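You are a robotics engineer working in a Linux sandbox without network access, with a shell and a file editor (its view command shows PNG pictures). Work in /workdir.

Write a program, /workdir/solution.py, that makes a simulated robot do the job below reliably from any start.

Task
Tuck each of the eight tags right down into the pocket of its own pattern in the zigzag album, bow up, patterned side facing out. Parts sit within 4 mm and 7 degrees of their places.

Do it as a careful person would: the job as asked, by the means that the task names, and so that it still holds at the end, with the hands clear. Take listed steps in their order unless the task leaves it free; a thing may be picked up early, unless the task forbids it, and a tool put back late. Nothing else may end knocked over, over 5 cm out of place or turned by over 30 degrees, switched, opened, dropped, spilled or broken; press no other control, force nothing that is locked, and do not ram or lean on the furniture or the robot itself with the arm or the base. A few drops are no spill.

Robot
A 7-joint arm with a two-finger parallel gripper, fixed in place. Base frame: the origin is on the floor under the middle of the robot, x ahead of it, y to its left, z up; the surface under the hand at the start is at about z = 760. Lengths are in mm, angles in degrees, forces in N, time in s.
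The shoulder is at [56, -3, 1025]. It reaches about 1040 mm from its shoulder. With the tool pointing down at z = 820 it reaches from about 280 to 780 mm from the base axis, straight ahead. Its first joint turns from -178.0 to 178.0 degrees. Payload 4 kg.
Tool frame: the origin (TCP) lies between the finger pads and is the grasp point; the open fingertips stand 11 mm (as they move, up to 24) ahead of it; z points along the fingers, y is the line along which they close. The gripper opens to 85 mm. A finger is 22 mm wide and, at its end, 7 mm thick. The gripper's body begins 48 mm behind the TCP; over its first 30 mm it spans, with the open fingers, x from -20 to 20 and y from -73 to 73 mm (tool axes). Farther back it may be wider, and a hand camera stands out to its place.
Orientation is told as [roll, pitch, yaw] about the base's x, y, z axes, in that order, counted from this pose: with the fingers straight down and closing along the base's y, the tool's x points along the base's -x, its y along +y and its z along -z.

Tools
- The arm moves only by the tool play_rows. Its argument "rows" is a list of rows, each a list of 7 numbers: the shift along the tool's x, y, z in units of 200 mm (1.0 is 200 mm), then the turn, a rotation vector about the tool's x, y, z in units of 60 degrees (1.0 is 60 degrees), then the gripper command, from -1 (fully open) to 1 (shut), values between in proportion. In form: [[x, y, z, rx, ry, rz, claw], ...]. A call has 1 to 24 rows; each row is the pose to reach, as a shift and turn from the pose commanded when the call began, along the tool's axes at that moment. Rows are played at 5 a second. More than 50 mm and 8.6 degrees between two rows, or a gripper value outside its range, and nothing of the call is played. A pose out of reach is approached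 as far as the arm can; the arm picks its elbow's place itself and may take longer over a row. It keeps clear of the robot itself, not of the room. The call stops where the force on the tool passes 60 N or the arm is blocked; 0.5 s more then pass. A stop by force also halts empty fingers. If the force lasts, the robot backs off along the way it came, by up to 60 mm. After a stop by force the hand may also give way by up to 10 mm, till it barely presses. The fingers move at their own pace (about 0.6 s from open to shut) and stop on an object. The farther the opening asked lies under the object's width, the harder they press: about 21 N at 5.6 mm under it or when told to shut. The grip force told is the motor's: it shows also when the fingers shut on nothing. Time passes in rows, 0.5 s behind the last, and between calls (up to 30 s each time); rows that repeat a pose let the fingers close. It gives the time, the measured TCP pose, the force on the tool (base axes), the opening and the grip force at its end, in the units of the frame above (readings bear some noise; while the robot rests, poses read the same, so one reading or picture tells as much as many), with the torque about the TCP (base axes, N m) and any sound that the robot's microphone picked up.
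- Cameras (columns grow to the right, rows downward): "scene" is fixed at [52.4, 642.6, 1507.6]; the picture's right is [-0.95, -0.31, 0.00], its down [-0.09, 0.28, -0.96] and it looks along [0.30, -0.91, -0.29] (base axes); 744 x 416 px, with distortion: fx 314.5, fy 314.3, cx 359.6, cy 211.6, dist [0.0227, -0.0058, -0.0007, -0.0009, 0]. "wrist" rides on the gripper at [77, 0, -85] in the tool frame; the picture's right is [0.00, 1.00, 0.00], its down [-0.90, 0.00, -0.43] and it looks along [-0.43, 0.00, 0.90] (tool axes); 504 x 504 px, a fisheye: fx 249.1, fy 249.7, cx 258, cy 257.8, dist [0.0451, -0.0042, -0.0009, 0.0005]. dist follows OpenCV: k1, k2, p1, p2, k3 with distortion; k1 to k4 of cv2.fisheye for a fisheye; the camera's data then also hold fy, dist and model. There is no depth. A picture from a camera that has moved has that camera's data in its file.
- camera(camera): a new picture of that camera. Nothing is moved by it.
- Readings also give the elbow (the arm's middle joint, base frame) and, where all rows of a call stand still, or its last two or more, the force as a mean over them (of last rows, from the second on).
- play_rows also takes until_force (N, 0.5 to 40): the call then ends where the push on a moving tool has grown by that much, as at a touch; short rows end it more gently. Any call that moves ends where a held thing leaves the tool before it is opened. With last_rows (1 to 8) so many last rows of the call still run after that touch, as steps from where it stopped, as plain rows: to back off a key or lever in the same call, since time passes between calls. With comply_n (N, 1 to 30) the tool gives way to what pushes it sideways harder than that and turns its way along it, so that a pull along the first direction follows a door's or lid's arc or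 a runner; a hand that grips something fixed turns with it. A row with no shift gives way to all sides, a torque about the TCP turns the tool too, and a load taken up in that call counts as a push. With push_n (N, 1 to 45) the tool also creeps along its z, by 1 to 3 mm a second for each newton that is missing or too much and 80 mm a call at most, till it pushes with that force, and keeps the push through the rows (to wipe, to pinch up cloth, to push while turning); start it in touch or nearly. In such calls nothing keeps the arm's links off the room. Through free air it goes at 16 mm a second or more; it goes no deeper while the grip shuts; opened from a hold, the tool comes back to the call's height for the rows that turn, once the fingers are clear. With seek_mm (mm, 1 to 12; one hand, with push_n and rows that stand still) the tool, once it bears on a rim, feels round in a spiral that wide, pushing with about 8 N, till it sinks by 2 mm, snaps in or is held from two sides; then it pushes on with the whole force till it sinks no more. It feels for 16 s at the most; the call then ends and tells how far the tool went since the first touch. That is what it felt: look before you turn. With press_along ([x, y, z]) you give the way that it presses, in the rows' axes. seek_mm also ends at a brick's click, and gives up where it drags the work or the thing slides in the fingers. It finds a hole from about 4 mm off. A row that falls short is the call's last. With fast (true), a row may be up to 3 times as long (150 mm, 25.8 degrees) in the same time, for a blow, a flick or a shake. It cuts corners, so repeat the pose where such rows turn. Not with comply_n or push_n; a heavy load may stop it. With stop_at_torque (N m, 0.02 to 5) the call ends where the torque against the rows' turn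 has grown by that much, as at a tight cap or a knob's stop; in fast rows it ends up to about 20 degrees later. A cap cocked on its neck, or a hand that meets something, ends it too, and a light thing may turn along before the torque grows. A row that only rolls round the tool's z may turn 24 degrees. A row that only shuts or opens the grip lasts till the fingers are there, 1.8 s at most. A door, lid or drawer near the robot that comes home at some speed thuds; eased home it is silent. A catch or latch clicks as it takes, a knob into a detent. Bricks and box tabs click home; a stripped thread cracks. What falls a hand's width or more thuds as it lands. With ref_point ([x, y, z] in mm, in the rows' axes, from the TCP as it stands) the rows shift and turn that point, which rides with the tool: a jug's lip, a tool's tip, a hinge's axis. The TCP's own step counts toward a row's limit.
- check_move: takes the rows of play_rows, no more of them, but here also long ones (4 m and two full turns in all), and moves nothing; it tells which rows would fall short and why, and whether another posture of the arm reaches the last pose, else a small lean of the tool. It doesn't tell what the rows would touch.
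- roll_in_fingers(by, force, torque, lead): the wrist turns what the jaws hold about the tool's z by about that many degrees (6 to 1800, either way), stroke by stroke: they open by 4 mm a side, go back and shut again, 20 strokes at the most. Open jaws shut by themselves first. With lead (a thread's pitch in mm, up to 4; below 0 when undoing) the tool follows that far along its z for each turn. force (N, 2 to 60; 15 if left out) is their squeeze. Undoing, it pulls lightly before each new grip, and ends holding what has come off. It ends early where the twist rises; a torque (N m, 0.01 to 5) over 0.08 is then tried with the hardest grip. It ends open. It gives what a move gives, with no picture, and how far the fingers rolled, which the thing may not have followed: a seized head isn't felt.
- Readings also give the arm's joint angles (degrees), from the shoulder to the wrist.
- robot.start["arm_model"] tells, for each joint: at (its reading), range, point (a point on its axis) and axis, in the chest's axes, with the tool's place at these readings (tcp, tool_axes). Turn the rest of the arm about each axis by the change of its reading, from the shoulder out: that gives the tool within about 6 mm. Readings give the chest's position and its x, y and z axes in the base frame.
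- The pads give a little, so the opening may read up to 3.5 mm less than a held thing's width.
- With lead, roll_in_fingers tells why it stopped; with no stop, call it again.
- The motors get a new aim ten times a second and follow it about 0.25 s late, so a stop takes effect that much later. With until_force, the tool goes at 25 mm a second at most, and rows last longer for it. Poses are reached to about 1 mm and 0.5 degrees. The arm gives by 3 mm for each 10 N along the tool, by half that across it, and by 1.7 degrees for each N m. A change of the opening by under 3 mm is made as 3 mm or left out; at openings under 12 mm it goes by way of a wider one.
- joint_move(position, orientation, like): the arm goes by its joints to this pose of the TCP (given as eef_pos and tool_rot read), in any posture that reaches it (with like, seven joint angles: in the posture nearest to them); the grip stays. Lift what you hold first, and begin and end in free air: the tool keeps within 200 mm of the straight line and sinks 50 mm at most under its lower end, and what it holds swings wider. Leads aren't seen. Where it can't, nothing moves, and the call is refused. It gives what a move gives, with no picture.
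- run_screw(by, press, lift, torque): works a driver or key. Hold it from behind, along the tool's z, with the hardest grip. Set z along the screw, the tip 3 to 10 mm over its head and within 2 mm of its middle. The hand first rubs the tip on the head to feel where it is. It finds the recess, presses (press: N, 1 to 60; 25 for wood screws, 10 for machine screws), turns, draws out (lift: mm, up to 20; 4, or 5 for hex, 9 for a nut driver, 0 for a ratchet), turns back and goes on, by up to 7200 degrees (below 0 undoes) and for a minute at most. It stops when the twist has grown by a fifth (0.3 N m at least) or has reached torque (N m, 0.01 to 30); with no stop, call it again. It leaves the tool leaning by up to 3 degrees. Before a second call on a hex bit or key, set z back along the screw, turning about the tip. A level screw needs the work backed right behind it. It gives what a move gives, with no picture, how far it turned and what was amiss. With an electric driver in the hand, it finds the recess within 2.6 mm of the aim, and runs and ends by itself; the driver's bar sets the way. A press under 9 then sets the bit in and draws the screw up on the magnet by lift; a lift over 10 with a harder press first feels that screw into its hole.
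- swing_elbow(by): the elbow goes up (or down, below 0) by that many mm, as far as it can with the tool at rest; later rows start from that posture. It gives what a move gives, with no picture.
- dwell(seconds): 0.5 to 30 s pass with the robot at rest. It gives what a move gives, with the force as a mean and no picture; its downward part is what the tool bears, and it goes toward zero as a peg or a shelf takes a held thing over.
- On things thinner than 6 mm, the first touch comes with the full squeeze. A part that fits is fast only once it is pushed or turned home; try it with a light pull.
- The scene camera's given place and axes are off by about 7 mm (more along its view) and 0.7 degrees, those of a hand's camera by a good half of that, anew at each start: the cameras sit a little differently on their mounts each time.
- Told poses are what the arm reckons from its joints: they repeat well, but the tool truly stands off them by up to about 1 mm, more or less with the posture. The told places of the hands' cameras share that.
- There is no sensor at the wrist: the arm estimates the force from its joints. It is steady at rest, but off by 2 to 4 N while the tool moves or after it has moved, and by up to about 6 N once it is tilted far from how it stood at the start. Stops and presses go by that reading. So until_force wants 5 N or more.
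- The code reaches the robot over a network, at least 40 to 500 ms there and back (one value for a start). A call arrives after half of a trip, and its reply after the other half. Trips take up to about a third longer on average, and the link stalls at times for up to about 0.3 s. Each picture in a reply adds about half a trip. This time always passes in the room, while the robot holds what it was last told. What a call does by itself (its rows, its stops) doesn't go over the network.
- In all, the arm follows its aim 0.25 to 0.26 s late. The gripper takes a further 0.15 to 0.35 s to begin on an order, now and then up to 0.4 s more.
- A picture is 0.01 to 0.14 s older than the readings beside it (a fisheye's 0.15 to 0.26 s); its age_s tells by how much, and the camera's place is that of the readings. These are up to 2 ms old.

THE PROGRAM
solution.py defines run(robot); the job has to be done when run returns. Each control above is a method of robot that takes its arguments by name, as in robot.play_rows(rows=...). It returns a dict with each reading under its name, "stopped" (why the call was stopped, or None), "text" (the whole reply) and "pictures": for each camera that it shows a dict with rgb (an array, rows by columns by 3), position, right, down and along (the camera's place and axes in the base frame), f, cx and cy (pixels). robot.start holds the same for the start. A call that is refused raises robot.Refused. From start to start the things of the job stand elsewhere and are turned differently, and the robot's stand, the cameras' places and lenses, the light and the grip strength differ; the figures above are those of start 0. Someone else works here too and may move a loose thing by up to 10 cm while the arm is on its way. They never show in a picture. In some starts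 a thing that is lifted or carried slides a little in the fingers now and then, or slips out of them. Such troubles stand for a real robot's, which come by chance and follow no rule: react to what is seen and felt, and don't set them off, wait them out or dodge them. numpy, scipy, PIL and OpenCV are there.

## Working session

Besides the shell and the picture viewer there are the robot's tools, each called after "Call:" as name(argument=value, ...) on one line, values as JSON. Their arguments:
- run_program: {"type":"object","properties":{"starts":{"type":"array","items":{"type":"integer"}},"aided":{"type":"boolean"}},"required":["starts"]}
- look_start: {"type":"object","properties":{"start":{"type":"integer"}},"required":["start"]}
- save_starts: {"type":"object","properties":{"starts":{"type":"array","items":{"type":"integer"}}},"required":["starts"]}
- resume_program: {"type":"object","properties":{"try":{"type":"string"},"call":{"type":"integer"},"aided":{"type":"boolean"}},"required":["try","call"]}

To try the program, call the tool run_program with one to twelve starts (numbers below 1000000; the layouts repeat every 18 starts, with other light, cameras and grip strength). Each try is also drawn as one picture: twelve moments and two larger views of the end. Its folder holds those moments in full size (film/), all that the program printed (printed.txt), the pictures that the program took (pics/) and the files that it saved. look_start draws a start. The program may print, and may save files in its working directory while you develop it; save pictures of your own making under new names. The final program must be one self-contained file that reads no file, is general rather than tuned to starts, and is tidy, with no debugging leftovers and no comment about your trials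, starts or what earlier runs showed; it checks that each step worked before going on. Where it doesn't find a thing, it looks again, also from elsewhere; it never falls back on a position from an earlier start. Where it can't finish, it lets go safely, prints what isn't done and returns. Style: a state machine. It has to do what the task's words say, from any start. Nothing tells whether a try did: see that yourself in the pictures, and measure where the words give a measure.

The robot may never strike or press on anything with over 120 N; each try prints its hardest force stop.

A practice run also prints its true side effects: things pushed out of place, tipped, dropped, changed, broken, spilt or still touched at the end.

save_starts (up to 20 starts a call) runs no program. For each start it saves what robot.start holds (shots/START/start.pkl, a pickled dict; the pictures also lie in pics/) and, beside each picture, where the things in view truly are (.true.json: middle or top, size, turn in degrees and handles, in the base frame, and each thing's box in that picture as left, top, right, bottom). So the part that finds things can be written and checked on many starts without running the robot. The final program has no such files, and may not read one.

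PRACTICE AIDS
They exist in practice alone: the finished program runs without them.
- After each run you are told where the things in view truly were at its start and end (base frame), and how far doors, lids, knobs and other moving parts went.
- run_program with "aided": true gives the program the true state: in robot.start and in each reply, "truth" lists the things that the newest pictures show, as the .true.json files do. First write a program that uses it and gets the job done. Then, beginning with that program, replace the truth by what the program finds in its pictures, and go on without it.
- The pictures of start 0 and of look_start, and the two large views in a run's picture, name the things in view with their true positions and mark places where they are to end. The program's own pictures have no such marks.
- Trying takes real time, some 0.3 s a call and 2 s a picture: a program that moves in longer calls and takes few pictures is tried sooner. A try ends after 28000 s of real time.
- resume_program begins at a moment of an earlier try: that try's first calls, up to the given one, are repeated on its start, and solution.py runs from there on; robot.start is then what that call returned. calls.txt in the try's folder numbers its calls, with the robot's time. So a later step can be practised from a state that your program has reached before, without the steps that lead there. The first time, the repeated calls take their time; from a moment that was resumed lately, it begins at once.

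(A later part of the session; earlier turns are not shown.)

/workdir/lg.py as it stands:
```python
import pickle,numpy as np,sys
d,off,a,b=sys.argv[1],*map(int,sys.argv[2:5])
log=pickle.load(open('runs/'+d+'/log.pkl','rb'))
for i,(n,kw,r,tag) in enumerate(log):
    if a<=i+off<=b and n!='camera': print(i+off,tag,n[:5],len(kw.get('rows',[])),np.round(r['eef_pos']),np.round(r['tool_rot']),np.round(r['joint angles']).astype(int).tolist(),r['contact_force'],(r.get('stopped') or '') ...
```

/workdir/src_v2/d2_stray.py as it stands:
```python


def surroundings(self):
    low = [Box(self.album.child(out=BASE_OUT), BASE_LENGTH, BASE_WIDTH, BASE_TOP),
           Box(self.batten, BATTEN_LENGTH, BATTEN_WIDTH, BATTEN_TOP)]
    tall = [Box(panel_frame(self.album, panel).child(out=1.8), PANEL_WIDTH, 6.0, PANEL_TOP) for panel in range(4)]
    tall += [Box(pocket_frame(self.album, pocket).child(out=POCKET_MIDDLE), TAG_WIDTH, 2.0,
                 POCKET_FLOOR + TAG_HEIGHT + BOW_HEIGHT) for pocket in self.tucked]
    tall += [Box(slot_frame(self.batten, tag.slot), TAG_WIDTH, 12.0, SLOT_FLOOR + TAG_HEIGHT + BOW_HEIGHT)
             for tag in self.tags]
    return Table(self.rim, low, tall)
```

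```bash
cd /workdir && cat src/d_job.py
```

```text
# ---------------------------------------------------------------- the job

@dataclass
class Tag:
    """A tag in the batten: where it stands in its slot, how it faces and where it belongs."""
    slot: int
    shift: float = 0.0
    tilt: float = 0.0
    turned: bool = False
    pocket: int = -1
    front: Swatch = None


@dataclass(frozen=True)
class Hold:
    """How the hand holds a tag: its heading from the print's own frame, its lean, the tag's slide."""
    heading: float
    lean: float
    slide: float = 0.0

    @property
    def tag_axes(self):
        """Across the tag and down the tag, in the tool frame."""
        return turn(Y, -self.lean) @ X, turn(Y, -self.lean) @ UP

    @property
    def foot(self):
        half_depth = (GRIP_DEPTH - 0.2 * abs(self.lean)) / 2
        return UP * (FINGER_TIP - half_depth) + (TAG_HEIGHT - half_depth + self.slide) * self.tag_axes[1]

    def pose(self, frame, along=0.0, out=0.0, up=0.0, tilt=0.0):
        """The tool pose that puts the foot there, the tag's top tilted `tilt` out of the front."""
        roll = tilt if self.heading == 0 else -tilt
        return pose_with(self.foot, frame.at(along, out, up), frame.yaw + self.heading, self.lean, roll)


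class Job:
    """The state machine. Each state is a method that returns the next one, or None at the end."""

    SURVEY_PLACES = ((520, -60), (430, -200), (430, 200), (560, 60))
    CARRY_HEIGHT = POCKET_FLOOR + TAG_HEIGHT + BOW_HEIGHT + 7
    READY_OPENING = 26.0
    SHORT_GRIP = 5.5  # how much less deep a fallen tag is gripped
    MOST_TRIES = 4
    STEEP = 36.0  # a tag that leans more steeply may block a pocket

    def __init__(self, robot):
        self.robot = robot
        self.arm = Arm(robot)
        self.mount = np.zeros(6)
        self.album = self.batten = self.batten_home = self.rim = None
        self.distant_views = []
        self.prints = []
        self.tags = []
        self.tucked = set()
        self.dropped = set()
        self.put_off = set()
        self.strays = []
        self.tag = self.hold = self.stray = None
        self.tries = Counter()

    def run(self, state):
        while state:
            self.robot.enter(self, state.__name__)  # DEV
            state = state()

    def tried_out(self, what, most):
        self.tries[what] += 1
        return self.tries[what] > most

    @property
    def pocket(self):
        return pocket_frame(self.album, self.tag.pocket)

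    def rise(self, height=200.0):
        if self.arm.holds_tag:
            height = self.CARRY_HEIGHT + self.hold.foot[2]
        lacking = TABLE_Z + height - self.arm.pose.pos[2]
        if lacking > 0:
            self.arm.move(self.arm.within_reach(self.arm.pose.shifted(UP * lacking)))

    def look_at(self, frame, eye, heading, lean=0.0):
        return self.arm.look_from(frame.at(*eye), frame.yaw + heading, lean)

    def nearest(self, views, point):
        return min(views, key=lambda view: np.linalg.norm(view.eye(self.mount) - point))

    # -- finding the album

    def begin(self):
        ahead = Pose(np.array([420.0, 0.0, TABLE_Z + 320]), 180.0)
        self.arm.move(replace(self.arm.pose, pos=ahead.pos))
        return self.survey if self.arm.swing(ahead) else self.give_up("the arm could not take its posture")

    def overview(self, number):
        x, y = self.SURVEY_PLACES[number % len(self.SURVEY_PLACES)]
        self.rise()
        return [self.arm.look_from(np.array([x + 40, y - 20, TABLE_Z + 400]), 225.0),
                self.arm.look_from(np.array([x - 40, y + 20, TABLE_Z + 380]), 315.0, -10.0)]

    def survey(self):
        """Find the zigzag. It matches itself when shifted by panels, so all four have to be seen."""
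        if self.tried_out("survey", 8):
            return self.give_up("the album was not found")
        views = self.overview(self.tries["survey"] - 1)
        guess = search_table(views, self.mount, ALBUM_EDGES, TABLE_Z, np.arange(0.0, 360.0, 1.0))
        if guess.local(self.arm.shoulder)[1] < 0:
            guess = guess.child(PANEL_PITCH * np.sign(guess.local(self.arm.shoulder)[0]), yaw=180.0)
        views.append(self.look_at(guess, (0, 100, 380), -90, -15))
        fits = [self.fit_album(views, guess.child(k * PANEL_PITCH, yaw=180.0 * (k % 2)), (8, 8, 3), (10, 6, 4),
                               calibrating=not self.prints) for k in range(-3, 4)]
        weakest = [min(fit.support(points=panel) for panel in np.split(np.arange(fit.met.shape[1]), 4))
                   for fit, _, _ in fits]
        print('survey', np.round(weakest, 2), guess)  # DEV
        if max(weakest) < 0.6:
            return self.survey
        _, self.album, _ = fits[int(np.argmax(weakest))]
        self.distant_views = views
        return self.calibrate if not self.prints else self.carry if self.arm.holds_tag else self.find_batten

    def fit_album(self, views, album, spread, reaches, calibrating=False):
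        """Fit the album, and with `calibrating` the camera's mount. Returns the fit and both."""
        def unpack(values):
            return album.child(values[0], values[1], values[3], values[2]), self.mount + values[4:]

        def model(values):
            frame, mount = unpack(values)
            return ALBUM_EDGES.placed(frame.origin, frame.axes), mount

        freedom = np.array([0.2, 5, 5, 5, 0.6, 0.6, 0.6]) * (1.0 if calibrating else 1e-3)
        fit = fit_edges(views, model, [*spread, *freedom], reaches)
        return (fit, *unpack(fit.values))

    def calibrate(self):
        """Pictures of the album with the hand turned all round fix both album and camera."""
        stations = (((105, 135, 240), -90, -15), ((-105, 135, 240), -90, -15), ((0, 10, 250), 180, 0),
                    ((40, -20, 270), 90, 0), ((-100, 15, 250), 0, -20), ((-60, 15, 260), 0, 0))
        views = [self.look_at(self.album, *station) for station in stations]
        fit, album, mount = self.fit_album(views + self.distant_views, self.album, (10, 10, 3),
                                           (28, 20, 14, 8, 4, 3), calibrating=True)
        print('calibrate', np.round([fit.support(k) for k in range(len(views))], 2), album, mount)  # DEV
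        if min(fit.support(k) for k in range(len(views))) < 0.7:
            return self.survey
        self.album, self.mount = album, mount
        for frame in (pocket_frame(album, pocket) for pocket in range(COUNT)):
            self.prints.append(Swatch(self.nearest(views[:2], frame.origin), mount,
                                      frame.at(0, POCKET_FRONT), frame.axes, 23, (27, 77)))
        self.batten = self.search_batten(self.distant_views)
        return self.read_tags

    # -- finding the tags

    def search_batten(self, views):
        """The batten's frame, its front turned the way of the album's front."""
        here = Frame(np.zeros(3), 0.0)
        slots = [tag.slot for tag in self.tags] if self.tucked else range(COUNT)
        edges = Edges.join([BATTEN_EDGES] + [STANDING_TAG_EDGES.placed(*self.stance(here, Tag(slot)))
                                             for slot in slots])
        return search_table(views, self.mount, edges, self.album.origin[2],
                            self.album.yaw + np.arange(-90.0, 90.0, 1.5))

    def find_batten(self):
        if self.tried_out("batten", 8):
            return self.give_up("the batten with the tags was not found")
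        views = self.overview(self.tries["batten"] - 1) + [self.look_at(self.album, (0, 130, 380), -90, -5)]
        self.batten = self.search_batten(views)
        return self.read_tags

    @staticmethod
    def stance(batten, tag):
        """The foot of a tag that stands in the batten, and its axes with y to the batten's front."""
        slot = slot_frame(batten, tag.slot)
        return slot.at(tag.shift, 0, SLOT_FLOOR), slot.axes @ turn(X, tag.tilt)

    def fit_batten(self, views, tags, reaches):
        """Fit the batten and the tags in it. Returns the fit, both as fitted, and the tags' supports."""
        def unpack(values):
            return (self.batten.child(values[0], values[1], 0, values[2]),
                    [replace(tag, shift=values[3 + 2 * i], tilt=tag.tilt + values[4 + 2 * i])
                     for i, tag in enumerate(tags)])

        def model(values):
            batten, standing = unpack(values)
            return Edges.join([BATTEN_EDGES.placed(batten.origin, batten.axes)]
                              + [STANDING_TAG_EDGES.placed(*self.stance(batten, tag)) for tag in standing]), self.mount

        fit = fit_edges(views, model, [8, 8, 2] + [1, 3] * len(tags), reaches)
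        first, each = len(BATTEN_EDGES.points), len(STANDING_TAG_EDGES.points)
        supports = [fit.support(points=slice(first + i * each, first + (i + 1) * each)) for i in range(len(tags))]
        return (fit, *unpack(fit.values), supports)

    def face(self, view, tag, back=False):
        foot, axes = self.stance(self.batten, tag)
        return Swatch(view, self.mount, foot, axes @ turn(UP, 180 * back), 17, (36, 90))

    def read_tags(self):
        """Look at the tags from both sides; match the printed side of each with a pocket."""
        self.rise()
        backs = [self.look_at(self.batten, (along, -100, 250), 90, -10) for along in (-100, 100)]
        fronts = [self.look_at(self.batten, (along, 120, 250), -90, -10) for along in (100, -100)]
        fit, self.batten, tags, supports = self.fit_batten(fronts, [Tag(slot) for slot in range(COUNT)], (10, 6, 4, 3, 2))
        print('read', np.round(supports, 2), self.batten, np.round([t.tilt for t in tags], 1))  # DEV
        tags = [tag for tag, support in zip(tags, supports) if support > 0.4]
        empty = [pocket for pocket in range(COUNT) if pocket not in self.tucked]
        costs = np.zeros((len(tags), len(empty)))
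        for row, tag in enumerate(tags):
            foot = self.stance(self.batten, tag)[0]
            tag.front = self.face(self.nearest(fronts, foot), tag)
            back = self.face(self.nearest(backs, foot), tag, back=True)
            sides = np.array([[side.unlikeness(self.prints[pocket]) for pocket in empty] for side in (tag.front, back)])
            tag.turned = bool(sides[1].min() - back.contrast < sides[0].min() - tag.front.contrast)
            costs[row] = sides[int(tag.turned)]
        matched = [replace(tags[row], pocket=empty[column])
                   for row, column in zip(*linear_sum_assignment(costs)) if costs[row, column] < 0.75]
        print('match', [(t.slot, t.turned, t.pocket) for t in matched], np.round(costs.min(1), 2) if len(tags) else '')  # DEV
        missing = set(empty) - {tag.pocket for tag in matched}
        if missing - self.dropped and not self.tried_out(("read", len(self.tucked)), 3):
            return self.find_batten
        self.tags, self.dropped = matched, missing
        return self.choose

    # -- taking a tag

    def print_frame(self, tag):
        """The upright frame of a tag in its slot, its front the printed side."""
        return slot_frame(self.batten, tag.slot).child(tag.shift, yaw=180.0 * tag.turned)

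    def holds_for(self, pocket):
        """The holds in which the arm reaches a pocket, the most upright first."""
        frame = pocket_frame(self.album, pocket)
        camera_to_robot = 0.0 if frame.axes[:2, 0] @ frame.origin[:2] > 0 else 180.0
        holds = [Hold(camera_to_robot, lean) for lean in np.arange(0.0, -36.0, -2.5)]
        return [hold for hold in holds if self.arm.reaches(hold.pose(frame, up=PANEL_TOP))]

    def choose(self):
        """Fill the far pockets first, so that a leaning hand has no tucked tag under it."""
        left = [tag for tag in self.tags if self.tries[tag.pocket] < self.MOST_TRIES]
        if self.dropped - self.put_off or (self.dropped and not left):
            return self.find_strays
        if not left:
            return self.inspect
        self.tag = max(left, key=lambda tag: pocket_frame(self.album, tag.pocket).origin[:2] @ self.album.axes[:2, 0]
                       * np.sign(self.album.origin[:2] @ self.album.axes[:2, 0]))
        self.tries[self.tag.pocket] += 1
        slot = self.print_frame(self.tag)
        for self.hold in self.holds_for(self.tag.pocket):
            if self.arm.reaches(self.hold.pose(slot, up=SLOT_FLOOR), self.hold.pose(slot, up=self.CARRY_HEIGHT)):
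                print('choose', self.tag.slot, self.tag.pocket, self.hold)  # DEV
                return self.locate
        return self.choose

    def locate(self):
        """Look at the tag from the side and from above, just before it is gripped."""
        self.rise()
        self.arm.opening = self.READY_OPENING
        side = self.look_at(slot_frame(self.batten, self.tag.slot), (0, 110, 255),
                            self.hold.heading + 180 * self.tag.turned)
        read_twice = self.tries[self.tag.pocket] > 1
        if not (self.confirm_tag([side]) and (read_twice or self.shows_expected_face(side))):
            return self.read_tags
        self.arm.move(self.hold.pose(self.print_frame(self.tag), up=SLOT_FLOOR + 45))
        return self.grip if self.confirm_tag([side, self.arm.look()]) else self.read_tags

    def confirm_tag(self, views):
        near = [tag for tag in self.tags if abs(tag.slot - self.tag.slot) <= 1]
        fit, batten, fitted, supports = self.fit_batten(views, near, (6, 4, 3, 2))
        index = [tag.slot for tag in near].index(self.tag.slot)
        on_batten = [fit.support(k, slice(0, len(BATTEN_EDGES.points))) for k in range(len(views))]
        print('confirm', np.round(supports, 2), np.round(on_batten, 2), np.round(fit.values, 1))  # DEV
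        if supports[index] < 0.4 or min(on_batten) < 0.3:
            return False
        self.batten, self.tag.shift, self.tag.tilt = batten, fitted[index].shift, fitted[index].tilt
        return True

    def shows_expected_face(self, view):
        face = self.face(view, self.tag)
        unlikeness = [face.unlikeness(other) for other in self.prints]
        print('face', round(face.contrast, 3), np.round(unlikeness, 2))  # DEV
        return min(unlikeness) > 0.5 if self.tag.turned else np.argmin(unlikeness) == self.tag.pocket

    def grip(self):
        grip = self.hold.pose(self.print_frame(self.tag), up=SLOT_FLOOR)
        if self.arm.move(grip, step=8, touch=10):
            self.arm.move(grip, opening=0.0, rest=4)
        if self.arm.holds_tag:
            return self.lift
        self.let_go(self.READY_OPENING)
        return self.choose

    def let_go(self, opening=16.0):
        self.arm.move(self.arm.pose, opening=opening, rest=3)
        self.arm.move(self.arm.pose.shifted(UP * 45), step=15)

    def follow_slide(self, view):
        """Correct the hold by what the tag has slid in the fingers."""
        slide = slide_in_fingers(view, self.mount, replace(self.hold, slide=0.0))
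        print('slide', slide)  # DEV
        if slide is not None:
            self.hold = replace(self.hold, slide=slide if slide > 2.5 else 0.0)

    def lift(self):
        self.arm.move(self.arm.pose.shifted(UP * (self.CARRY_HEIGHT - self.foot_height())), step=28)
        if not self.arm.holds_tag:
            return self.miss_tag
        view = self.arm.look()
        self.follow_slide(view)
        fit = self.fit_album([view], self.album, (2, 2, 0.4), (6, 4))[0]
        print('album from lift', round(fit.support(), 2), fit.tried.sum(), fit.values[:3])  # DEV
        return self.survey if fit.tried.sum() > 12 and fit.support() < 0.3 else self.carry

    # -- tucking it in

    def against_panel(self, along, up, press):
        """The pose that presses the tag's foot on the panel, which guides it into the slit."""
        return self.hold.pose(self.pocket, along, (PANEL_THICK + TAG_THICK) / 2 - press, up, tilt=3.0)

    def carry(self):
        over = self.arm.within_reach(self.hold.pose(self.pocket, out=45, up=self.CARRY_HEIGHT))
        way = [*self.arm.detour(over), over, self.against_panel(0, PANEL_TOP - 7, -12)]
        arrived = self.arm.move(*way, self.against_panel(0, PANEL_TOP - 8, 1.0), step=[45] * len(way) + [5])
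        if not self.arm.holds_tag:
            return self.miss_tag
        if not arrived:
            print('not arrived', self.arm.reading['stopped'], self.arm.reading['joint angles'])  # DEV
            return self.set_back
        return self.align

    def align(self):
        view = self.arm.look(free=False)
        self.follow_slide(view)
        fit, album, _ = self.fit_album([view], self.album, (1.0, 2.0, 0.3), (6, 3, 2))
        print('align', round(fit.support(), 2), fit.tried.sum(), np.round(fit.values[:3], 2), self.arm.reading['joint angles'], self.arm.reading['contact_force'])  # DEV
        if fit.support(fewest=5) < 0.4:
            self.arm.move(self.against_panel(0, PANEL_TOP, -15))
            return self.survey
        self.album = album
        return self.insert

    def foot_height(self):
        return self.pocket.local(self.arm.position + self.arm.axes @ self.hold.foot)[2]

    def insert(self):
        for along in (0.0, 2.5, -2.5, 5.0, -5.0):
            upright = self.hold.pose(self.pocket, along, POCKET_MIDDLE, POCKET_MOUTH - 15)
            self.arm.move(self.against_panel(along, POCKET_MOUTH + 10, 2.0), self.against_panel(along, POCKET_MOUTH - 7, 2.0),
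                          upright, upright.shifted(UP * (POCKET_FLOOR + 8 - POCKET_MOUTH + 15)), step=5, touch=9, rest=0)
            print('enter', along, round(self.foot_height(), 1), self.arm.reading['contact_force'], (self.arm.reading['stopped'] or '')[:16])  # DEV
            if not self.arm.holds_tag:
                return self.miss_tag
            if self.foot_height() < POCKET_MOUTH - 10:
                return self.seat
            self.arm.move(self.against_panel(along, PANEL_TOP - 7, 0.0), step=8)
            self.follow_slide(self.arm.look())
        return self.set_back

    def seat(self):
        """Push down until the tag bears, and check that it is the pocket's floor that it bears on."""
        for force in (7, 12):
            self.arm.move(self.arm.pose.shifted(UP * (POCKET_FLOOR - 12 - self.foot_height())), step=3, touch=force)
            if not self.arm.holds_tag:
                return self.miss_tag
            if abs(self.foot_height() - POCKET_FLOOR) > 2.5:
                self.follow_slide(self.arm.look(free=False))
            gap = self.foot_height() - POCKET_FLOOR
            print('seat', round(gap, 1), self.arm.reading['contact_force'], (self.arm.reading['stopped'] or '')[:16])  # DEV
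            if gap < 4:
                break
        self.arm.move(self.arm.pose.shifted(UP * (self.arm.position[2] - self.arm.pose.pos[2] + 0.5)), step=5)
        if abs(gap) < 6.5:
            return self.release
        self.arm.move(self.arm.pose.shifted(UP * (PANEL_TOP - self.foot_height())), step=15)
        if not self.arm.holds_tag:
            return self.miss_tag
        return self.set_back if self.tried_out(("seat", self.tag.pocket), 2) else self.carry

    def is_tucked(self, view, pocket):
        """Whether the top of a tag with the pocket's print stands where a tucked tag's does."""
        frame = pocket_frame(self.album, pocket)

        def stance(values):
            return frame.at(values[0], POCKET_MIDDLE, POCKET_FLOOR + values[1]), frame.axes @ turn(Y, values[2])

        fit = fit_edges([view], lambda values: (TUCKED_TAG_EDGES.placed(*stance(values)), self.mount),
                        (2, 6, 2), (14, 8, 4, 3))
        face = Swatch(view, self.mount, *stance(fit.values), 17, (55, 92))
        unlikeness = [face.unlikeness(other) for other in self.prints]
        print('tucked', pocket, np.round(fit.values, 1), round(fit.support(), 2), np.argmin(unlikeness), np.round(np.sort(unlikeness)[:2], 2))  # DEV
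        return (fit.support() > 0.6 and -4.5 < fit.values[1] < 7 and abs(fit.values[2]) < 6
                and unlikeness[pocket] < min(0.75, min(unlikeness) + 0.15))

    def look_level_at(self, frame):
        """From low down, a tag that merely leans on the panel can't be taken for a tucked one."""
        self.rise()
        return self.look_at(frame, (0, 185, 210), -90, -35)

    def note_pocket(self, pocket, tucked):
        (self.tucked.add if tucked else self.tucked.discard)(pocket)
        (self.dropped.discard if tucked else self.dropped.add)(pocket)
        self.put_off.discard(pocket)
        self.strays = [stray for stray in self.strays if stray.pocket != pocket]
        self.tags = [tag for tag in self.tags if tag.pocket != pocket]
        return self.choose if tucked else self.read_tags

    def release(self):
        self.let_go()
        self.rise()
        view = self.look_at(self.pocket, (0, 110, 265), self.hold.heading)
        if not self.is_tucked(view, self.tag.pocket):
            return self.check_pocket
        return self.note_pocket(self.tag.pocket, True)

    def miss_tag(self):
        """The tag has left the fingers: it may have fallen into its pocket, a slot or elsewhere."""
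        print('LOST', self.arm.reading.get('heard'))  # DEV
        self.let_go()
        return self.check_pocket

    def check_pocket(self):
        return self.note_pocket(self.tag.pocket, self.is_tucked(self.look_level_at(self.pocket), self.tag.pocket))

    def stand_in_slot(self):
        slot = self.print_frame(self.tag)
        self.rise()
        self.arm.travel(self.arm.within_reach(self.hold.pose(slot, up=self.CARRY_HEIGHT)))
        for out in (0.0, 0.8, -0.8, 1.6, -1.6):
            self.arm.move(self.hold.pose(slot, out=out, up=BATTEN_TOP + 6), step=25)
            if self.arm.move(self.hold.pose(slot, out=out, up=SLOT_FLOOR + 1), step=3, touch=8) or not self.arm.holds_tag:
                break
        self.let_go()

    def set_back(self):
        """Stand the held tag in its slot again, to take it anew."""
        self.stand_in_slot()
        return self.note_pocket(self.tag.pocket, False)
```

```bash
cd /workdir && cat src/d2_stray.py src/d3_end.py src/z_dev.py mk.sh
```

```text
    # -- getting a fallen tag back

    def table(self, strays=()):
        low = [Box(self.album.child(out=BASE_OUT), BASE_LENGTH, BASE_WIDTH, BASE_TOP),
               Box(self.batten, BATTEN_LENGTH, BATTEN_WIDTH, BATTEN_TOP)] + [stray.box for stray in strays]
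        tall = [Box(panel_frame(self.album, panel).child(out=1.8), PANEL_WIDTH, 6.0, PANEL_TOP)
                for panel in range(COUNT // 2)]
        tall += [Box(pocket_frame(self.album, pocket).child(out=POCKET_MIDDLE), TAG_WIDTH, 2.0,
                     POCKET_FLOOR + TAG_HEIGHT + BOW_HEIGHT) for pocket in self.tucked]
        tall += [Box(slot_frame(self.batten, tag.slot), TAG_WIDTH, 12.0, SLOT_FLOOR + TAG_HEIGHT + BOW_HEIGHT)
                 for tag in self.tags]
        return Table(self.rim, 15 - self.rim.local(self.album.origin)[1], low, tall)

    def first_clear(self, ways, opening, strays=()):
        """The first of the ways, each a list of poses, that the hand can take; None if there is none."""
        table = self.table(strays)
        return next((way for way in ways if self.arm.reaches(*way) and self.arm.turns_to(*way)
                     and table.clears(way, opening)), None)

    def come_down(self, pose, opening):
        self.rise()
        self.arm.opening = opening
        above = self.arm.within_reach(pose.shifted(UP * (TABLE_Z + 200 - pose.pos[2])))
        return self.arm.move(*self.arm.detour(above), above) and self.arm.move(pose, step=10, touch=12)

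    def examine(self, place, slope=0.0):
        """Look for a fallen tag from close by. Returns it with the pocket that it belongs in, or None."""
        self.rise()
        self.arm.opening = 0.0
        along, out, _ = self.album.local(place)
        spot = self.album.child(along, max(out, 20.0))
        views = [self.look_at(spot, (aside, 60 + slope, 255), -90, -12) for aside in (45, -45)]
        for guess in self.table().search(views, self.mount, spot.origin, 100, 1):
            stray = fit_stray(views, self.mount, guess, spot.origin[2])
            faces = [Swatch(view, self.mount, stray.foot, stray.axes, 17, (55, 92)) for view in views]
            unlikeness, pocket = min((face.unlikeness(self.prints[pocket]), pocket)
                                     for face in faces for pocket in self.dropped)
            if unlikeness > 0.6:
                pocket = min(self.dropped, key=lambda p: np.linalg.norm(pocket_frame(self.album, p).local(place)))
            print('examine', self.album.local(stray.at(0, 56.5)).round(1), 'slope', round(stray.slope), 'yaw', round(stray.frame.yaw - self.album.yaw) % 360, 'up', round(stray.axes[2, 2], 2), 'support', round(stray.support, 2), round(unlikeness, 2), pocket, self.robot.truth(self, stray))  # DEV
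            if stray.support > 0.3:
                return replace(stray, pocket=pocket, shows_print=unlikeness <= 0.6)
        return None

    def find_strays(self):
        """Look the table over. A tag that leans may block a pocket; one that lies can wait."""
        if self.tried_out("strays", 24):
            return self.give_up("a fallen tag could not be picked up")
        self.rise()
        self.arm.opening = 0.0
        spread = 130 + 50 * min(self.tries["unseen"], 2)
        views = [self.look_at(self.album, (along, out, 280), -90, -10)
                 for along in (spread, 0, -spread) for out in (90, 190)]
        self.follow_batten(views)
        self.rim = self.rim or find_rim(views[1::2], self.mount, self.album, self.batten)
        self.strays = []
        guesses = self.table().search(views, self.mount, self.album.at(0, 100), spread + 210,
                                      len(self.dropped) + 2) if self.rim else []
        for guess in guesses:
            stray = self.examine(guess.at(), guess.slope) if len(self.strays) < len(self.dropped) else None
            if stray and all(np.linalg.norm(stray.at() - other.at()) > 15 for other in self.strays):
                self.strays.append(stray)
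        if not self.strays and not self.tried_out("unseen", 2):
            return self.find_strays
        if any(stray.slope > self.STEEP for stray in self.strays):
            self.stray = max(self.strays, key=lambda stray: stray.corners[:, 2].max() + 200 * (stray.slope > self.STEEP))
            return self.take_standing
        if any(self.tries[tag.pocket] < self.MOST_TRIES for tag in self.tags):
            self.put_off = set(self.dropped)
            return self.choose
        if not self.strays:
            return self.give_up("a fallen tag was not found on the table")
        self.stray = max(self.strays, key=lambda stray: (self.batten.local(stray.at())[1] > 0, stray.support))
        return self.clear_lane

    def grip_stray(self):
        """Shut the fingers on the fallen tag and give it a free slot, should it have to be set back."""
        free = set(range(COUNT)) - {tag.slot for tag in self.tags}
        self.tag = Tag(min(free, key=lambda slot: abs(slot - (COUNT - 1) / 2)), pocket=self.stray.pocket)
        self.arm.move(self.arm.pose, opening=0.0, rest=4)
        print('grip stray', self.arm.width, self.arm.reading['contact_force'], self.arm.reading['joint angles'])  # DEV
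        return self.arm.holds_tag

    def take_standing(self):
        """Come down over the free top of a leaning tag, draw it upright and grip it."""
        stray = self.stray
        top_out = stray.frame.local(stray.at(up=TAG_HEIGHT - 8))[1]
        if stray.axes[2, 2] < 0.9 or abs(stray.axes[2, 0]) > 0.07:
            return self.topple
        for hold in self.holds_for(stray.pocket):
            self.hold = replace(hold, slide=self.SHORT_GRIP)
            way = [self.hold.pose(stray.frame, out=top_out), self.hold.pose(stray.frame),
                   self.hold.pose(stray.frame, up=self.CARRY_HEIGHT + TABLE_Z - stray.foot[2])]
            if self.first_clear([way], self.READY_OPENING):
                if (self.come_down(way[0].shifted(UP * 30), self.READY_OPENING)
                        and self.arm.move(*way[:2], step=4, touch=8) and self.grip_stray()):
                    return self.lift
                self.let_go(self.READY_OPENING)
                return self.find_strays
        return self.topple

    def pushes(self):
        """Ways to bring a propped tag down, as the point to push and the fingertip's offsets from it."""
        forward = self.stray.axes[:, 1] * (1, 1, 0)
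        forward /= np.linalg.norm(forward)
        corners = self.stray.corners[np.argsort(self.stray.corners[:, 2])]
        yield corners[2:].mean(0), [-24 * forward, 70 * forward]
        for side in sorted((np.cross(forward, UP), np.cross(UP, forward)), key=lambda side: -side @ self.album.axes[:, 1]):
            low, high = (min(pair, key=lambda corner: corner @ side) for pair in (corners[:2], corners[2:]))
            for share in np.arange(0.85, 0.2, -0.06):
                yield low + share * (high - low), [-20 * side, 45 * side + 24 * forward, 75 * side + 70 * forward]

    def topple(self):
        """Push a propped tag over its support's edge with the shut fingertips, so that it lies flat."""
        ways = ([self.fingertip_at(point + offset - UP * depth, lean) for offset in offsets]
                for point, offsets in self.pushes() for lean in (0, -15, -30)
                for depth in np.unique(np.minimum((7, 14), point[2] - self.rim.origin[2] - 3))[::-1] if depth > 5)
        way = self.first_clear(ways, 0.0)
        print('topple', way and ([self.album.local(p.pos + p.axes[:, 2] * 24).round() for p in way], way[0].lean))  # DEV
        if not way:
            return self.give_up("a fallen tag leans where the hand can't get at it")
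        if self.come_down(way[0].shifted(UP * 40), 0.0):
            self.arm.move(*way, step=5, touch=7)
            print('  pushed', self.arm.reading['contact_force'], (self.arm.reading['stopped'] or '')[:30])  # DEV
        return self.find_strays

    def fingertip_at(self, point, lean, heading=-90):
        """The pose that brings the lowest edge of the shut fingers there, leaning away from the album."""
        return pose_with(FINGER_TIP * UP - 11 * np.sign(lean) * X, point, self.album.yaw + heading, lean)

    def follow_batten(self, views):
        fit, batten, _, _ = self.fit_batten(views, [], (10, 6, 4, 3, 2))
        if fit.support() < 0.4:
            self.batten = self.search_batten(views)
            fit, batten, _, _ = self.fit_batten(views, [], (10, 6, 4, 3, 2))
        print('batten', round(fit.support(), 2), self.album.local(batten.origin).round(1), round(batten.yaw - self.album.yaw, 1))  # DEV
        self.batten = batten

    def slide_batten(self, goal):
        """Grip the empty batten and slide it over the table. Returns whether it is at the goal."""
        for attempt in range(4):
            if np.linalg.norm(goal.local(self.batten.origin)) < 8 and abs(goal.yaw - self.batten.yaw) < 3:
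                return True
            ways = ([pose_with(np.zeros(3), self.batten.at(along, 0, BATTEN_TOP + 1), self.batten.yaw + heading)]
                    for along in (0, -40, 40, -80, 80, -120, 120, -160) for heading in (180, 0))
            way = self.first_clear(ways, BATTEN_WIDTH + 16, self.strays)
            if not way or attempt == 3:
                break
            grip = way[0]
            end = Pose(goal.at(*self.batten.local(grip.pos)), grip.heading + goal.yaw - self.batten.yaw)
            if self.come_down(grip.shifted(UP * 28), BATTEN_WIDTH + 16) and self.arm.move(grip, step=5, touch=10):
                self.arm.move(grip, opening=BATTEN_WIDTH - 7, rest=4)
                print('batten grip', self.arm.width, self.arm.reading['contact_force'])  # DEV
                if abs(self.arm.width - BATTEN_WIDTH) < 4.5:
                    self.arm.move(end, step=5, touch=20)
                    print('batten slid', self.arm.width, self.arm.reading['contact_force'], self.arm.reading['stopped'])  # DEV
                    yaw = self.batten.yaw + self.arm.pose.heading - grip.heading
                    self.batten = Frame(self.arm.pose.pos, yaw).child(*-self.batten.local(grip.pos))
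            self.let_go(BATTEN_WIDTH + 16)
            self.rise()
            self.follow_batten([self.look_at(self.batten, (along, 60, 280), -90, -5) for along in (110, -110)])
        return False

    @property
    def dock(self):
        """The place on the table's rim, well to the side of the robot, where a level hand can pinch."""
        along = self.rim.local(self.arm.shoulder)[0]
        return self.rim.child(along + np.copysign(410.0, self.rim.local(self.album.origin)[0] - along))

    @property
    def base_front(self):
        return self.rim.local(self.album.at(out=BASE_OUT + BASE_WIDTH / 2))[1]

    def clear_lane(self):
        """Slide the batten aside, so that the tag can be drawn along it to the rim."""
        in_front = self.batten.local(self.stray.at())[1] > 0
        goal = self.dock.child(np.copysign(BATTEN_LENGTH / 2 + 70, self.dock.local(self.arm.shoulder)[0]),
                               self.base_front + 58 if in_front else -BATTEN_WIDTH / 2 - 8)
        self.batten_home = self.batten_home or self.batten
        if not self.slide_batten(goal):
            return self.give_up("the batten could not be moved out of a fallen tag's way")
        self.tries["strokes"] = 0
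        return self.steer

    def steer(self):
        """Choose the next stroke: into the lane, along it, round till the bow points off the table, to the rim."""
        self.stray = stray = self.examine(self.stray.at())
        if not stray or stray.slope > self.STEEP or self.tried_out("strokes", 25):
            return self.find_strays
        holds = self.holds_for(stray.pocket)
        if not holds:
            return self.give_up("a pocket is out of reach")
        self.hold = replace(holds[0], slide=self.SHORT_GRIP)
        batten_out = self.rim.local(self.batten.origin)[1]
        along, out, up = self.dock.local(stray.at())
        lane = ((batten_out + BATTEN_WIDTH / 2) / 2 if batten_out < self.base_front / 2
                else (batten_out - BATTEN_WIDTH / 2 + self.base_front) / 2)
        pinch = self.pinch_pose()
        twist = (self.rim.yaw - 90 - bearing(pinch.axes[:, 2]) + 180.0) % 360.0 - 180.0
        lacking = 7.0 - self.rim.local(pinch.pos + pinch.axes[:, 2] * FINGER_TIP)[1]
        print('steer', round(along), round(out), 'lane', round(lane), 'twist', round(twist), 'lacking', round(lacking, 1))  # DEV
        if stray.slope > 6:
            return self.topple
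        if up > 6 or (abs(along) > 30 and abs(out - lane) > 18):
            done = self.draw((0, lane - out))
        elif abs(along) > 30:
            done = self.draw((-along, lane - out))
        elif out < -120:
            done = self.draw((-along, -100 - out))
        elif abs(twist) > 9:
            done = self.rotate(twist)
        elif not -4 < lacking < 2:
            done = self.draw((0, lacking))
        else:
            return self.pinch
        return self.steer if done else self.give_up("a fallen tag lies where the hand can't get at it")

    def draw(self, shift):
        """Draw the lying tag by a fingertip. It lags behind the finger, so it never goes too far."""
        shift = self.rim.axes[:, :2] @ shift * min(1.1, 110.0 / np.linalg.norm(shift))
        ways = ([pose, pose.shifted(shift)] for up in (30, 53, 76) for lean in (0, -10, -20, -30) for heading in (-90, -120)
                for pose in [self.fingertip_at(self.stray.at(up=up) - 0.08 * shift + 6 * UP, lean, heading)])
        return self.stroke(self.first_clear(ways, 0.0), 0.0, self.stray.at() + 0.8 * shift)

    def rotate(self, twist):
        """Turn the lying tag by two spread fingertips. It follows by about a half."""
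        opening = 76.0
        ways = ([pose, replace(pose, heading=pose.heading + angle)] for most in (80, 50, 25) for heading in (0, 180)
                for angle in [np.clip(1.7 * twist, -most, most)]
                for pose in [pose_with(fingertip(opening) * UP, self.stray.at() + 6 * UP,
                                       self.stray.frame.yaw + heading - 0.22 * angle)])
        return self.stroke(self.first_clear(ways, opening), opening, self.stray.at())

    def stroke(self, way, opening, expected):
        """Feel down for the tag, press on it with a few newtons and follow the way."""
        if way and self.come_down(way[0].shifted(UP * 8), opening):
            touched = not self.arm.move(way[0].shifted(UP * -14), step=3, touch=6)
            print('stroke', touched, round(self.arm.position[2] - way[0].pos[2] + 6, 1), way[0].lean, self.arm.reading['contact_force'])  # DEV
            if touched:
                pressed = [pose.shifted(UP * (self.arm.position[2] - 2.5 - way[0].pos[2])) for pose in way]
                self.arm.move(*pressed, step=(3, 7))
                print('  drawn', self.arm.reading['contact_force'], (self.arm.reading['stopped'] or '')[:30])  # DEV
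                self.stray = replace(self.stray, foot=self.stray.foot + expected - self.stray.at())
            self.arm.move(self.arm.pose.shifted(UP * 15), step=5, rest=0)
        return way is not None

    def pinch_pose(self):
        """The level pose that holds the lying tag, told so that the hand first leans to it, then rolls."""
        pose = self.hold.pose(self.stray.frame, up=1.0, tilt=-90.0 if self.stray.shows_print else 90.0)
        camera, _, fingers = pose.axes.T
        return pose_with(np.zeros(3), pose.pos, bearing(fingers), -90.0, 90.0 * np.sign(np.cross(camera, fingers)[2]))

    def pinch(self):
        """With the hand level, take the tag by the end that stands over the rim, and stand it up."""
        pinch = self.pinch_pose()
        back = -40 * pinch.axes[:, 2]
        high = pinch.shifted(back + 230 * UP)
        way = [replace(high, lean=0.0, roll=0.0), replace(high, roll=0.0), high]
        if self.arm.move(*way, pinch.shifted(back), step=35, opening=self.READY_OPENING):
            print('level', self.arm.reading['joint angles'], self.arm.reading['elbow'])  # DEV
            self.arm.look()
            if not (self.arm.move(pinch.shifted(back), pinch, step=5, touch=10) and self.grip_stray()):
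                self.arm.move(self.arm.pose, opening=self.READY_OPENING, rest=3)
                self.arm.move(pinch.shifted(back), step=10)
        if not self.arm.move(self.arm.pose.shifted(UP * 40), *way[::-1], step=(20, 35, 35, 35)):
            self.arm.swing(way[0])
        print('upright', self.arm.reading['joint angles'], self.arm.width, self.arm.reading['stopped'])  # DEV
        return self.lift if self.arm.holds_tag else self.find_strays

    # -- ending

    def inspect(self):
        """Look at all pockets once more, now that the hand has done."""
        views = [self.look_level_at(panel_frame(self.album, panel)) for panel in range(COUNT // 2)]
        amiss = [pocket for pocket in sorted(self.tucked) if not self.is_tucked(views[pocket // 2], pocket)
                 and not self.is_tucked(self.look_level_at(pocket_frame(self.album, pocket)), pocket)]
        for pocket in amiss:
            self.note_pocket(pocket, False)
        return self.choose if amiss and not self.tried_out("inspect", 2) else self.finish

    def give_up(self, why):
        print("Stopped:", why)
        if self.arm.holds_tag:
            self.stand_in_slot()
        return self.finish

    def finish(self):
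        if self.batten_home and not self.slide_batten(self.batten_home):
            print("Not done: the batten is not back in its place.")
        self.rise(260.0)
        if len(self.tucked) < COUNT:
            print(f"Not done: {COUNT - len(self.tucked)} of the {COUNT} pockets have no tag.")
        return None


def run(robot):
    job = Job(robot)
    job.run(job.begin)

# DEV
import pickle as _pickle, os as _os, contextlib as _cl
DROPS = @DROPS@
RESUME = '@RESUME@'
class _Unp(_pickle.Unpickler):
    def find_class(self, module, name):
        return globals()[name] if module == 'solution' or (name in globals() and name in ('Frame','Pose','View','Swatch','Tag','Hold','Arm','Job','Stray','Edges')) else super().find_class(module, name)
def _plain(o):
    if type(o).__name__ in ('Frame','Pose','View','Swatch','Tag','Hold','Arm','Job','Stray','Scene'):
        return ('@obj', type(o).__name__, {k: _plain(v) for k, v in o.__dict__.items() if k not in ('robot', 'distant_views')})
    if type(o) in (list, set): return type(o)(_plain(v) for v in o)
    return o
def _live(o):
    if isinstance(o, tuple) and len(o) == 3 and isinstance(o[0], str) and o[0] == '@obj':
        x = object.__new__(globals()[o[1]]); x.__dict__.update({k: _live(v) for k, v in o[2].items()}); return x
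    if type(o) is list: return [_live(v) for v in o]
    return o
class _Logged:
    def __init__(self, robot):
        self._r = robot; self.start = robot.start; self.Refused = robot.Refused
        self.log = [('start', {}, robot.start, '')]; self.tag = ''; self.carries = 0; self.states = []; self.calls = 0
        seed = robot.start['pictures']['wrist']['rgb'].sum() if 'wrist' in robot.start.get('pictures', {}) else 0
        self.rng = np.random.default_rng(int(seed) % 100000)
        self.phase = 'lift' if self.rng.random() < 0.25 else 'carry'
        self.when = set(self.rng.choice(8, DROPS, replace=False))
    def enter(self, job, name):
        self.tag = name
        if name not in ('locate', 'grip', 'lift', 'carry', 'align', 'insert', 'seat', 'release', 'choose', 'begin', 'survey', 'calibrate'):
            self.states.append((self.calls, name, _plain(job)))
            print('==', name, 'after call', self.calls)
    def truth(self, job, stray):
        T = [t for t in self.log[-1][2].get('truth', []) if 'pocket tag' in t['name']]
        if not T: return ''
        t = min(T, key=lambda t: np.linalg.norm(t['centre'] - stray.at(0, 56.5)))
        return '| %s err %s tilt %d yaw %d' % (t['name'][:4], job.album.axes.T @ (stray.at(0, 56.5) - t['centre']), t['tilt'], (t['yaw'] - job.album.yaw) % 360)
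    def __getattr__(self, name):
        f = getattr(self._r, name)
        def call(**kw):
            if name == 'play_rows' and self.tag == self.phase:
                self.carries += 1
                if self.carries - 1 in self.when:
                    rows = kw['rows']; k = int(self.rng.integers(2 * (self.tag == 'lift'), max(len(rows) - 3, 1)))
                    kw = dict(kw, rows=[r[:6] + [0.7 if k <= i else 1.0] for i, r in enumerate(rows[:k + 5])])
                    print('FORCED DROP', self.tag, k, len(rows))
            self.calls += 1
            r = f(**kw); self.log.append((name, kw, r, self.tag)); return r
        return call
_run = run
def run(robot):
    r = _Logged(robot)
    np.set_printoptions(precision=2, suppress=True, linewidth=200, legacy='1.25')
    try:
        with open('dev.txt', 'w') as f, _cl.redirect_stdout(f):
            if RESUME:
                path, call = RESUME.split(':')
                calls, name, plain = [s for s in _pickle.load(open('/workdir/runs/' + path + '/states.pkl', 'rb')) if s[0] == int(call)][0]
                job = _live(plain); fresh = object.__new__(Job)
                job.robot = job.arm.robot = r; job.distant_views = []; r.when = set(); r.calls = calls
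                for k, v in _DEFAULTS().items(): job.__dict__.setdefault(k, v)
                job.arm.joint_ranges = np.array([[-175, 175], [-126, 126], [-175, 175], [2, 145], [-175, 175], [-117, 117], [-175, 175]])
                if 'experiment' in globals(): experiment(job)
                else: job.run(getattr(job, name.replace('find_dropped', 'find_strays')))
            else:
                _run(r)
    finally:
        _pickle.dump(r.log, open('log.pkl', 'wb')); _pickle.dump(r.states, open('states.pkl', 'wb'))
def _DEFAULTS():
    import unittest.mock as m
    with m.patch.dict(globals(), Arm=lambda r: None):
        return Job(None).__dict__
#!/bin/bash
# mk.sh N [RUN:CALL [experiment.py]]: dev build with N forced drops; "final" strips the dev lines
cd /workdir
if [ "$1" = final ]; then cat src/a_*.py src/b_vision.py src/b[2-9]_*.py src/c*_*.py src/d_job.py src/d[2-9]_*.py | grep -v '# DEV$' > solution.py
else cat src/a_*.py src/b_vision.py src/b[2-9]_*.py src/c*_*.py src/d_job.py src/d[2-9]_*.py src/z_dev.py $3 | sed "s/@DROPS@/${1:-0}/; s/@RESUME@/$2/" > solution.py; fi
python3 -c "import solution"
```

```bash
cd /workdir && tail -25 runs/019_start3/dev.txt; echo ------; grep -n "tucked\|==\|examine\|Stopped\|Not done" runs/019_start2/dev.txt | tail -45; echo; for s in 0 1 5 6; do grep "tucked" runs/019_start$s/dev.txt | tail -9; echo; done
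```

```text
slide 0.6796915705158568
album from lift 1.0 50 [ 0.01  0.3  -0.06]
FORCED DROP carry 0 10
== miss_tag after call 39
LOST thud
== check_pocket after call 41
tucked 7 [0. 0. 0.] 0.0 1 [0.94 1.12]
== read_tags after call 43
read [0.83 0.9  0.72 0.77 0.7  0.12 0.76 0.84] Frame(origin=array([ 510.12, -117.58,  760.16]), yaw=41.53238636782063) [-2.6 -3.2  2.3 -2.8  3.   1.2  2.5 -2.9]
match [(0, False, 2), (1, True, 4), (2, False, 1), (3, False, 6), (4, True, 0), (6, False, 3), (7, False, 5)] [0.09 0.14 0.07 0.09 0.34 0.2  0.13]
== find_strays after call 52
batten 0.74 [-22.3 105.6   0. ] -3.4
rim 0.081 [ -0. 258.   0.] 0.0
search 0.206
search 0.0
search 0.047
  stray fit 0.4 [-5.9  2.3  2.   4.6  2.4 13. ]
  stray fit 0.39 [-6.   1.6  2.5  2.8  4.3 10.5]
examine [101.9  46.6  72.5] slope 51 yaw 355 up 0.78 support 0.4 0.12 7 | teal err [-0.62 -4.52  3.64] tilt 42 yaw 176
== take_standing after call 69
== topple after call 69
topple None
Stopped: a fallen tag leans where the hand can't get at it
== finish after call 69
Not done: 8 of the 8 pockets have no tag.
------
139:== steer after call 264
143:examine [155.5  97.7  12. ] slope 11 yaw 1 up 0.18 support 0.99 0.36 3 | purp err [0.17 0.54 0.95] tilt 79 yaw 180
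145:== topple after call 269
148:== find_strays after call 274
156:examine [170.5 105.2   0.8] slope 0 yaw 10 up 0.0 support 1.0 0.29 3 | purp err [ 0.32  0.25 -0.22] tilt 90 yaw 190
157:== clear_lane after call 291
158:== steer after call 291
162:examine [171.2 105.1   0.8] slope 0 yaw 10 up 0.0 support 1.0 0.3 3 | purp err [ 1.01  0.18 -0.22] tilt 90 yaw 190
166:== steer after call 302
170:examine [ 84.  115.2   0.8] slope 0 yaw 14 up 0.0 support 1.0 0.33 3 | purp err [ 0.86 -0.3  -0.22] tilt 90 yaw 194
174:== steer after call 313
178:examine [ 56.5 118.8   0.8] slope 0 yaw 15 up 0.0 support 0.99 0.34 3 | purp err [ 0.91 -0.27 -0.22] tilt 90 yaw 195
182:== steer after call 324
186:examine [ 50.9 151.7   0.8] slope 0 yaw 15 up 0.0 support 1.0 0.37 3 | purp err [ 0.98  0.18 -0.22] tilt 90 yaw 195
190:== steer after call 336
194:examine [ 51.3 150.7   0.8] slope 0 yaw 66 up 0.0 support 1.0 0.32 3 | purp err [-0.72  1.22 -0.22] tilt 90 yaw 246
198:== steer after call 348
202:examine [ 56.4 150.    0.8] slope 0 yaw 122 up 0.0 support 1.0 0.37 3 | purp err [ 0.12  0.54 -0.22] tilt 90 yaw 302
206:== steer after call 360
210:examine [ 58.  151.6   0.8] slope 0 yaw 177 up 0.0 support 1.0 0.37 3 | purp err [ 0.26  0.75 -0.22] tilt 90 yaw 357
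214:== steer after call 371
218:examine [ 58.5 221.8   0.8] slope 0 yaw 177 up 0.0 support 1.0 0.37 3 | purp err [ 0.1   0.91 -0.22] tilt 90 yaw 357
222:== steer after call 382
226:examine [ 59.5 235.1   0.8] slope 0 yaw 177 up 0.0 support 1.0 0.38 3 | purp err [ 0.37  0.76 -0.22] tilt 90 yaw 357
228:== pinch after call 387
238:tucked 3 [-0.4  4.1  0.8] 1.0 3 [0.34 1.14]
239:== inspect after call 407
240:tucked 0 [ 0.7 -0.1  0.9] 1.0 0 [0.3  1.18]
241:tucked 1 [0.3 1.6 0.2] 1.0 1 [0.11 0.45]
242:tucked 2 [-0.6 -0.2 -1.5] 1.0 2 [0.15 0.82]
243:tucked 3 [-0.3  0.  -0. ] 0.87 3 [0.31 1.12]
244:tucked 4 [ 0.6  0.  -0.7] 0.93 4 [0.03 0.7 ]
245:tucked 5 [0.1 0.  0.2] 1.0 5 [0.42 1.13]
246:tucked 6 [-0.8  0.   0.1] 0.6 6 [0.09 0.36]
247:tucked 6 [ 0.1 -0.   0.3] 0.5 6 [0.09 0.37]
248:tucked 7 [-0.8  0.   0. ] 1.0 7 [0.17 1.01]
249:== find_strays after call 423
258:examine [173.  -15.5  65.8] slope 53 yaw 78 up 0.8 support 0.25 1.3 6 | teal err [-12.06 -10.5  -18.17] tilt 0 yaw 162
262:examine [-252.   277.9   26.8] slope 0 yaw 270 up 0.0 support 0.08 0.88 6 | blue err [-66.58 281.95 -57.22] tilt 0 yaw 197
263:== find_strays after call 450
266:== find_strays after call 463
273:examine [-162.2  307.2   28. ] slope 4 yaw 356 up 0.04 support 0.11 1.3 6 | red  err [-27.06 295.32 -56.  ] tilt 0 yaw 197
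274:Stopped: a fallen tag was not found on the table
275:== finish after call 479
279:Not done: 1 of the 8 pockets have no tag.

tucked 7 [-0.2  0.5 -0.3] 1.0 7 [0.15 1.07]
tucked 0 [ 0.4 -0.1  0.3] 1.0 0 [0.2  1.19]
tucked 1 [0.2 1.5 0.5] 1.0 1 [0.11 0.48]
tucked 2 [ 0.6 -0.1  1. ] 1.0 2 [0.13 0.92]
tucked 3 [1.  1.8 1.2] 0.63 3 [0.28 1.14]
tucked 4 [ 0.7 -0.1  0.5] 0.9 4 [0.07 0.78]
tucked 5 [0.5 2.3 0.8] 1.0 5 [0.28 1.07]
tucked 6 [ 0.4 -0.   0.9] 0.74 6 [0.08 0.46]
tucked 7 [-0.   1.9  0.9] 1.0 7 [0.16 1.1 ]

tucked 5 [-0.2  1.2 -0.3] 1.0 5 [0.27 0.98]
tucked 0 [ 0.5 -0.   0.5] 0.71 0 [0.33 1.19]
tucked 1 [0.7 2.3 0.5] 0.91 1 [0.13 0.45]
tucked 2 [ 0.3 -0.1 -0. ] 1.0 2 [0.15 0.86]
tucked 3 [-0.1  0.   0.5] 0.65 3 [0.37 1.03]
tucked 4 [ 0.6  0.  -0.6] 0.88 4 [0.06 0.72]
tucked 5 [-0.1  0.1  0.4] 1.0 5 [0.33 1.1 ]
tucked 6 [ 0.8  0.  -0.4] 0.88 6 [0.08 0.39]
tucked 7 [-0.5  0.1  0.5] 1.0 7 [0.16 1.02]

tucked 5 [-0.   3.7  0.3] 1.0 5 [0.31 1.03]
tucked 0 [0.3 1.4 0. ] 1.0 0 [0.25 1.23]
tucked 1 [ 0.9 -0.   0.4] 1.0 1 [0.12 0.45]
tucked 2 [ 0.  -0.1 -0.3] 1.0 2 [0.12 0.91]
tucked 3 [0.8 2.4 0.6] 0.65 3 [0.28 1.13]
tucked 4 [ 0.8 -0.1  0.5] 0.82 4 [0.04 0.75]
tucked 5 [0.3 3.2 1. ] 1.0 5 [0.34 1.07]
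tucked 6 [ 0.6 -0.1  0.8] 0.89 6 [0.11 0.4 ]
tucked 7 [0.6 3.1 1.3] 1.0 7 [0.17 1.13]

tucked 0 [-0.2  1.9  0.2] 1.0 0 [0.18 1.17]
tucked 0 [ 0.4  2.3 -0.5] 1.0 0 [0.18 1.16]
tucked 1 [0.1 0.1 0.2] 1.0 1 [0.1  0.47]
tucked 2 [ 0.6 -0.1  0.3] 1.0 2 [0.12 0.9 ]
tucked 3 [0.1 0.  0.6] 0.67 3 [0.22 1.14]
tucked 4 [ 0.7 -0.1  0. ] 0.89 4 [0.09 0.82]
tucked 5 [0.5 1.7 1.1] 1.0 5 [0.34 1.09]
tucked 6 [ 0.2  0.2 -1.4] 0.79 6 [0.13 0.45]
tucked 7 [-0.4  0.   0.1] 0.82 7 [0.18 1.13]
```

```bash
cd /workdir && cat pv.py; python3 lg.py runs/019_start2 0 407 424 | cut -c1-200; python3 lg.py runs/019_start3 0 60 69 | cut -c1-200
```

```text
import pickle,numpy as np,sys,cv2
from PIL import Image
d,off=sys.argv[1],int(sys.argv[2]);log=pickle.load(open('runs/'+d+'/log.pkl','rb'));ims=[]
for c in map(int,sys.argv[3:]):
    i=c-off
    while log[i][0]!='camera': i+=1
    im=(np.clip(np.asarray(log[i][2]['pictures']['wrist']['rgb'])/255*1.3,0,1)**.8*255).astype(np.uint8).copy()
    cv2.putText(im,str(i+off),(5,20),0,.7,(255,255,0),2);ims.append(im[:420])
while len(ims)%3: ims.append(ims[0]*0)
Image.fromarray(np.vstack([np.hstack(ims[i:i+3]) for i in range(0,len(ims),3)])).save('v/a.png')Traceback (most recent call last):
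  File "/workdir/lg.py", line 3, in <module>
    log=pickle.load(open('runs/'+d+'/log.pkl','rb'))
                    ~~~~^^^^^^^^^^^^^^^^^^^^^^^^^^^
FileNotFoundError: [Errno 2] No such file or directory: 'runs/runs/019_start2/log.pkl'
Traceback (most recent call last):
  File "/workdir/lg.py", line 3, in <module>
    log=pickle.load(open('runs/'+d+'/log.pkl','rb'))
                    ~~~~^^^^^^^^^^^^^^^^^^^^^^^^^^^
FileNotFoundError: [Errno 2] No such file or directory: 'runs/runs/019_start3/log.pkl'
```

```bash
cd /workdir && python3 pv.py 019_start2 0 408 411 413 415 417 421 && cp v/a.png v/b.png && python3 pv.py 019_start3 0 55 58 61 64 66 68
```

```text
(no output)
```

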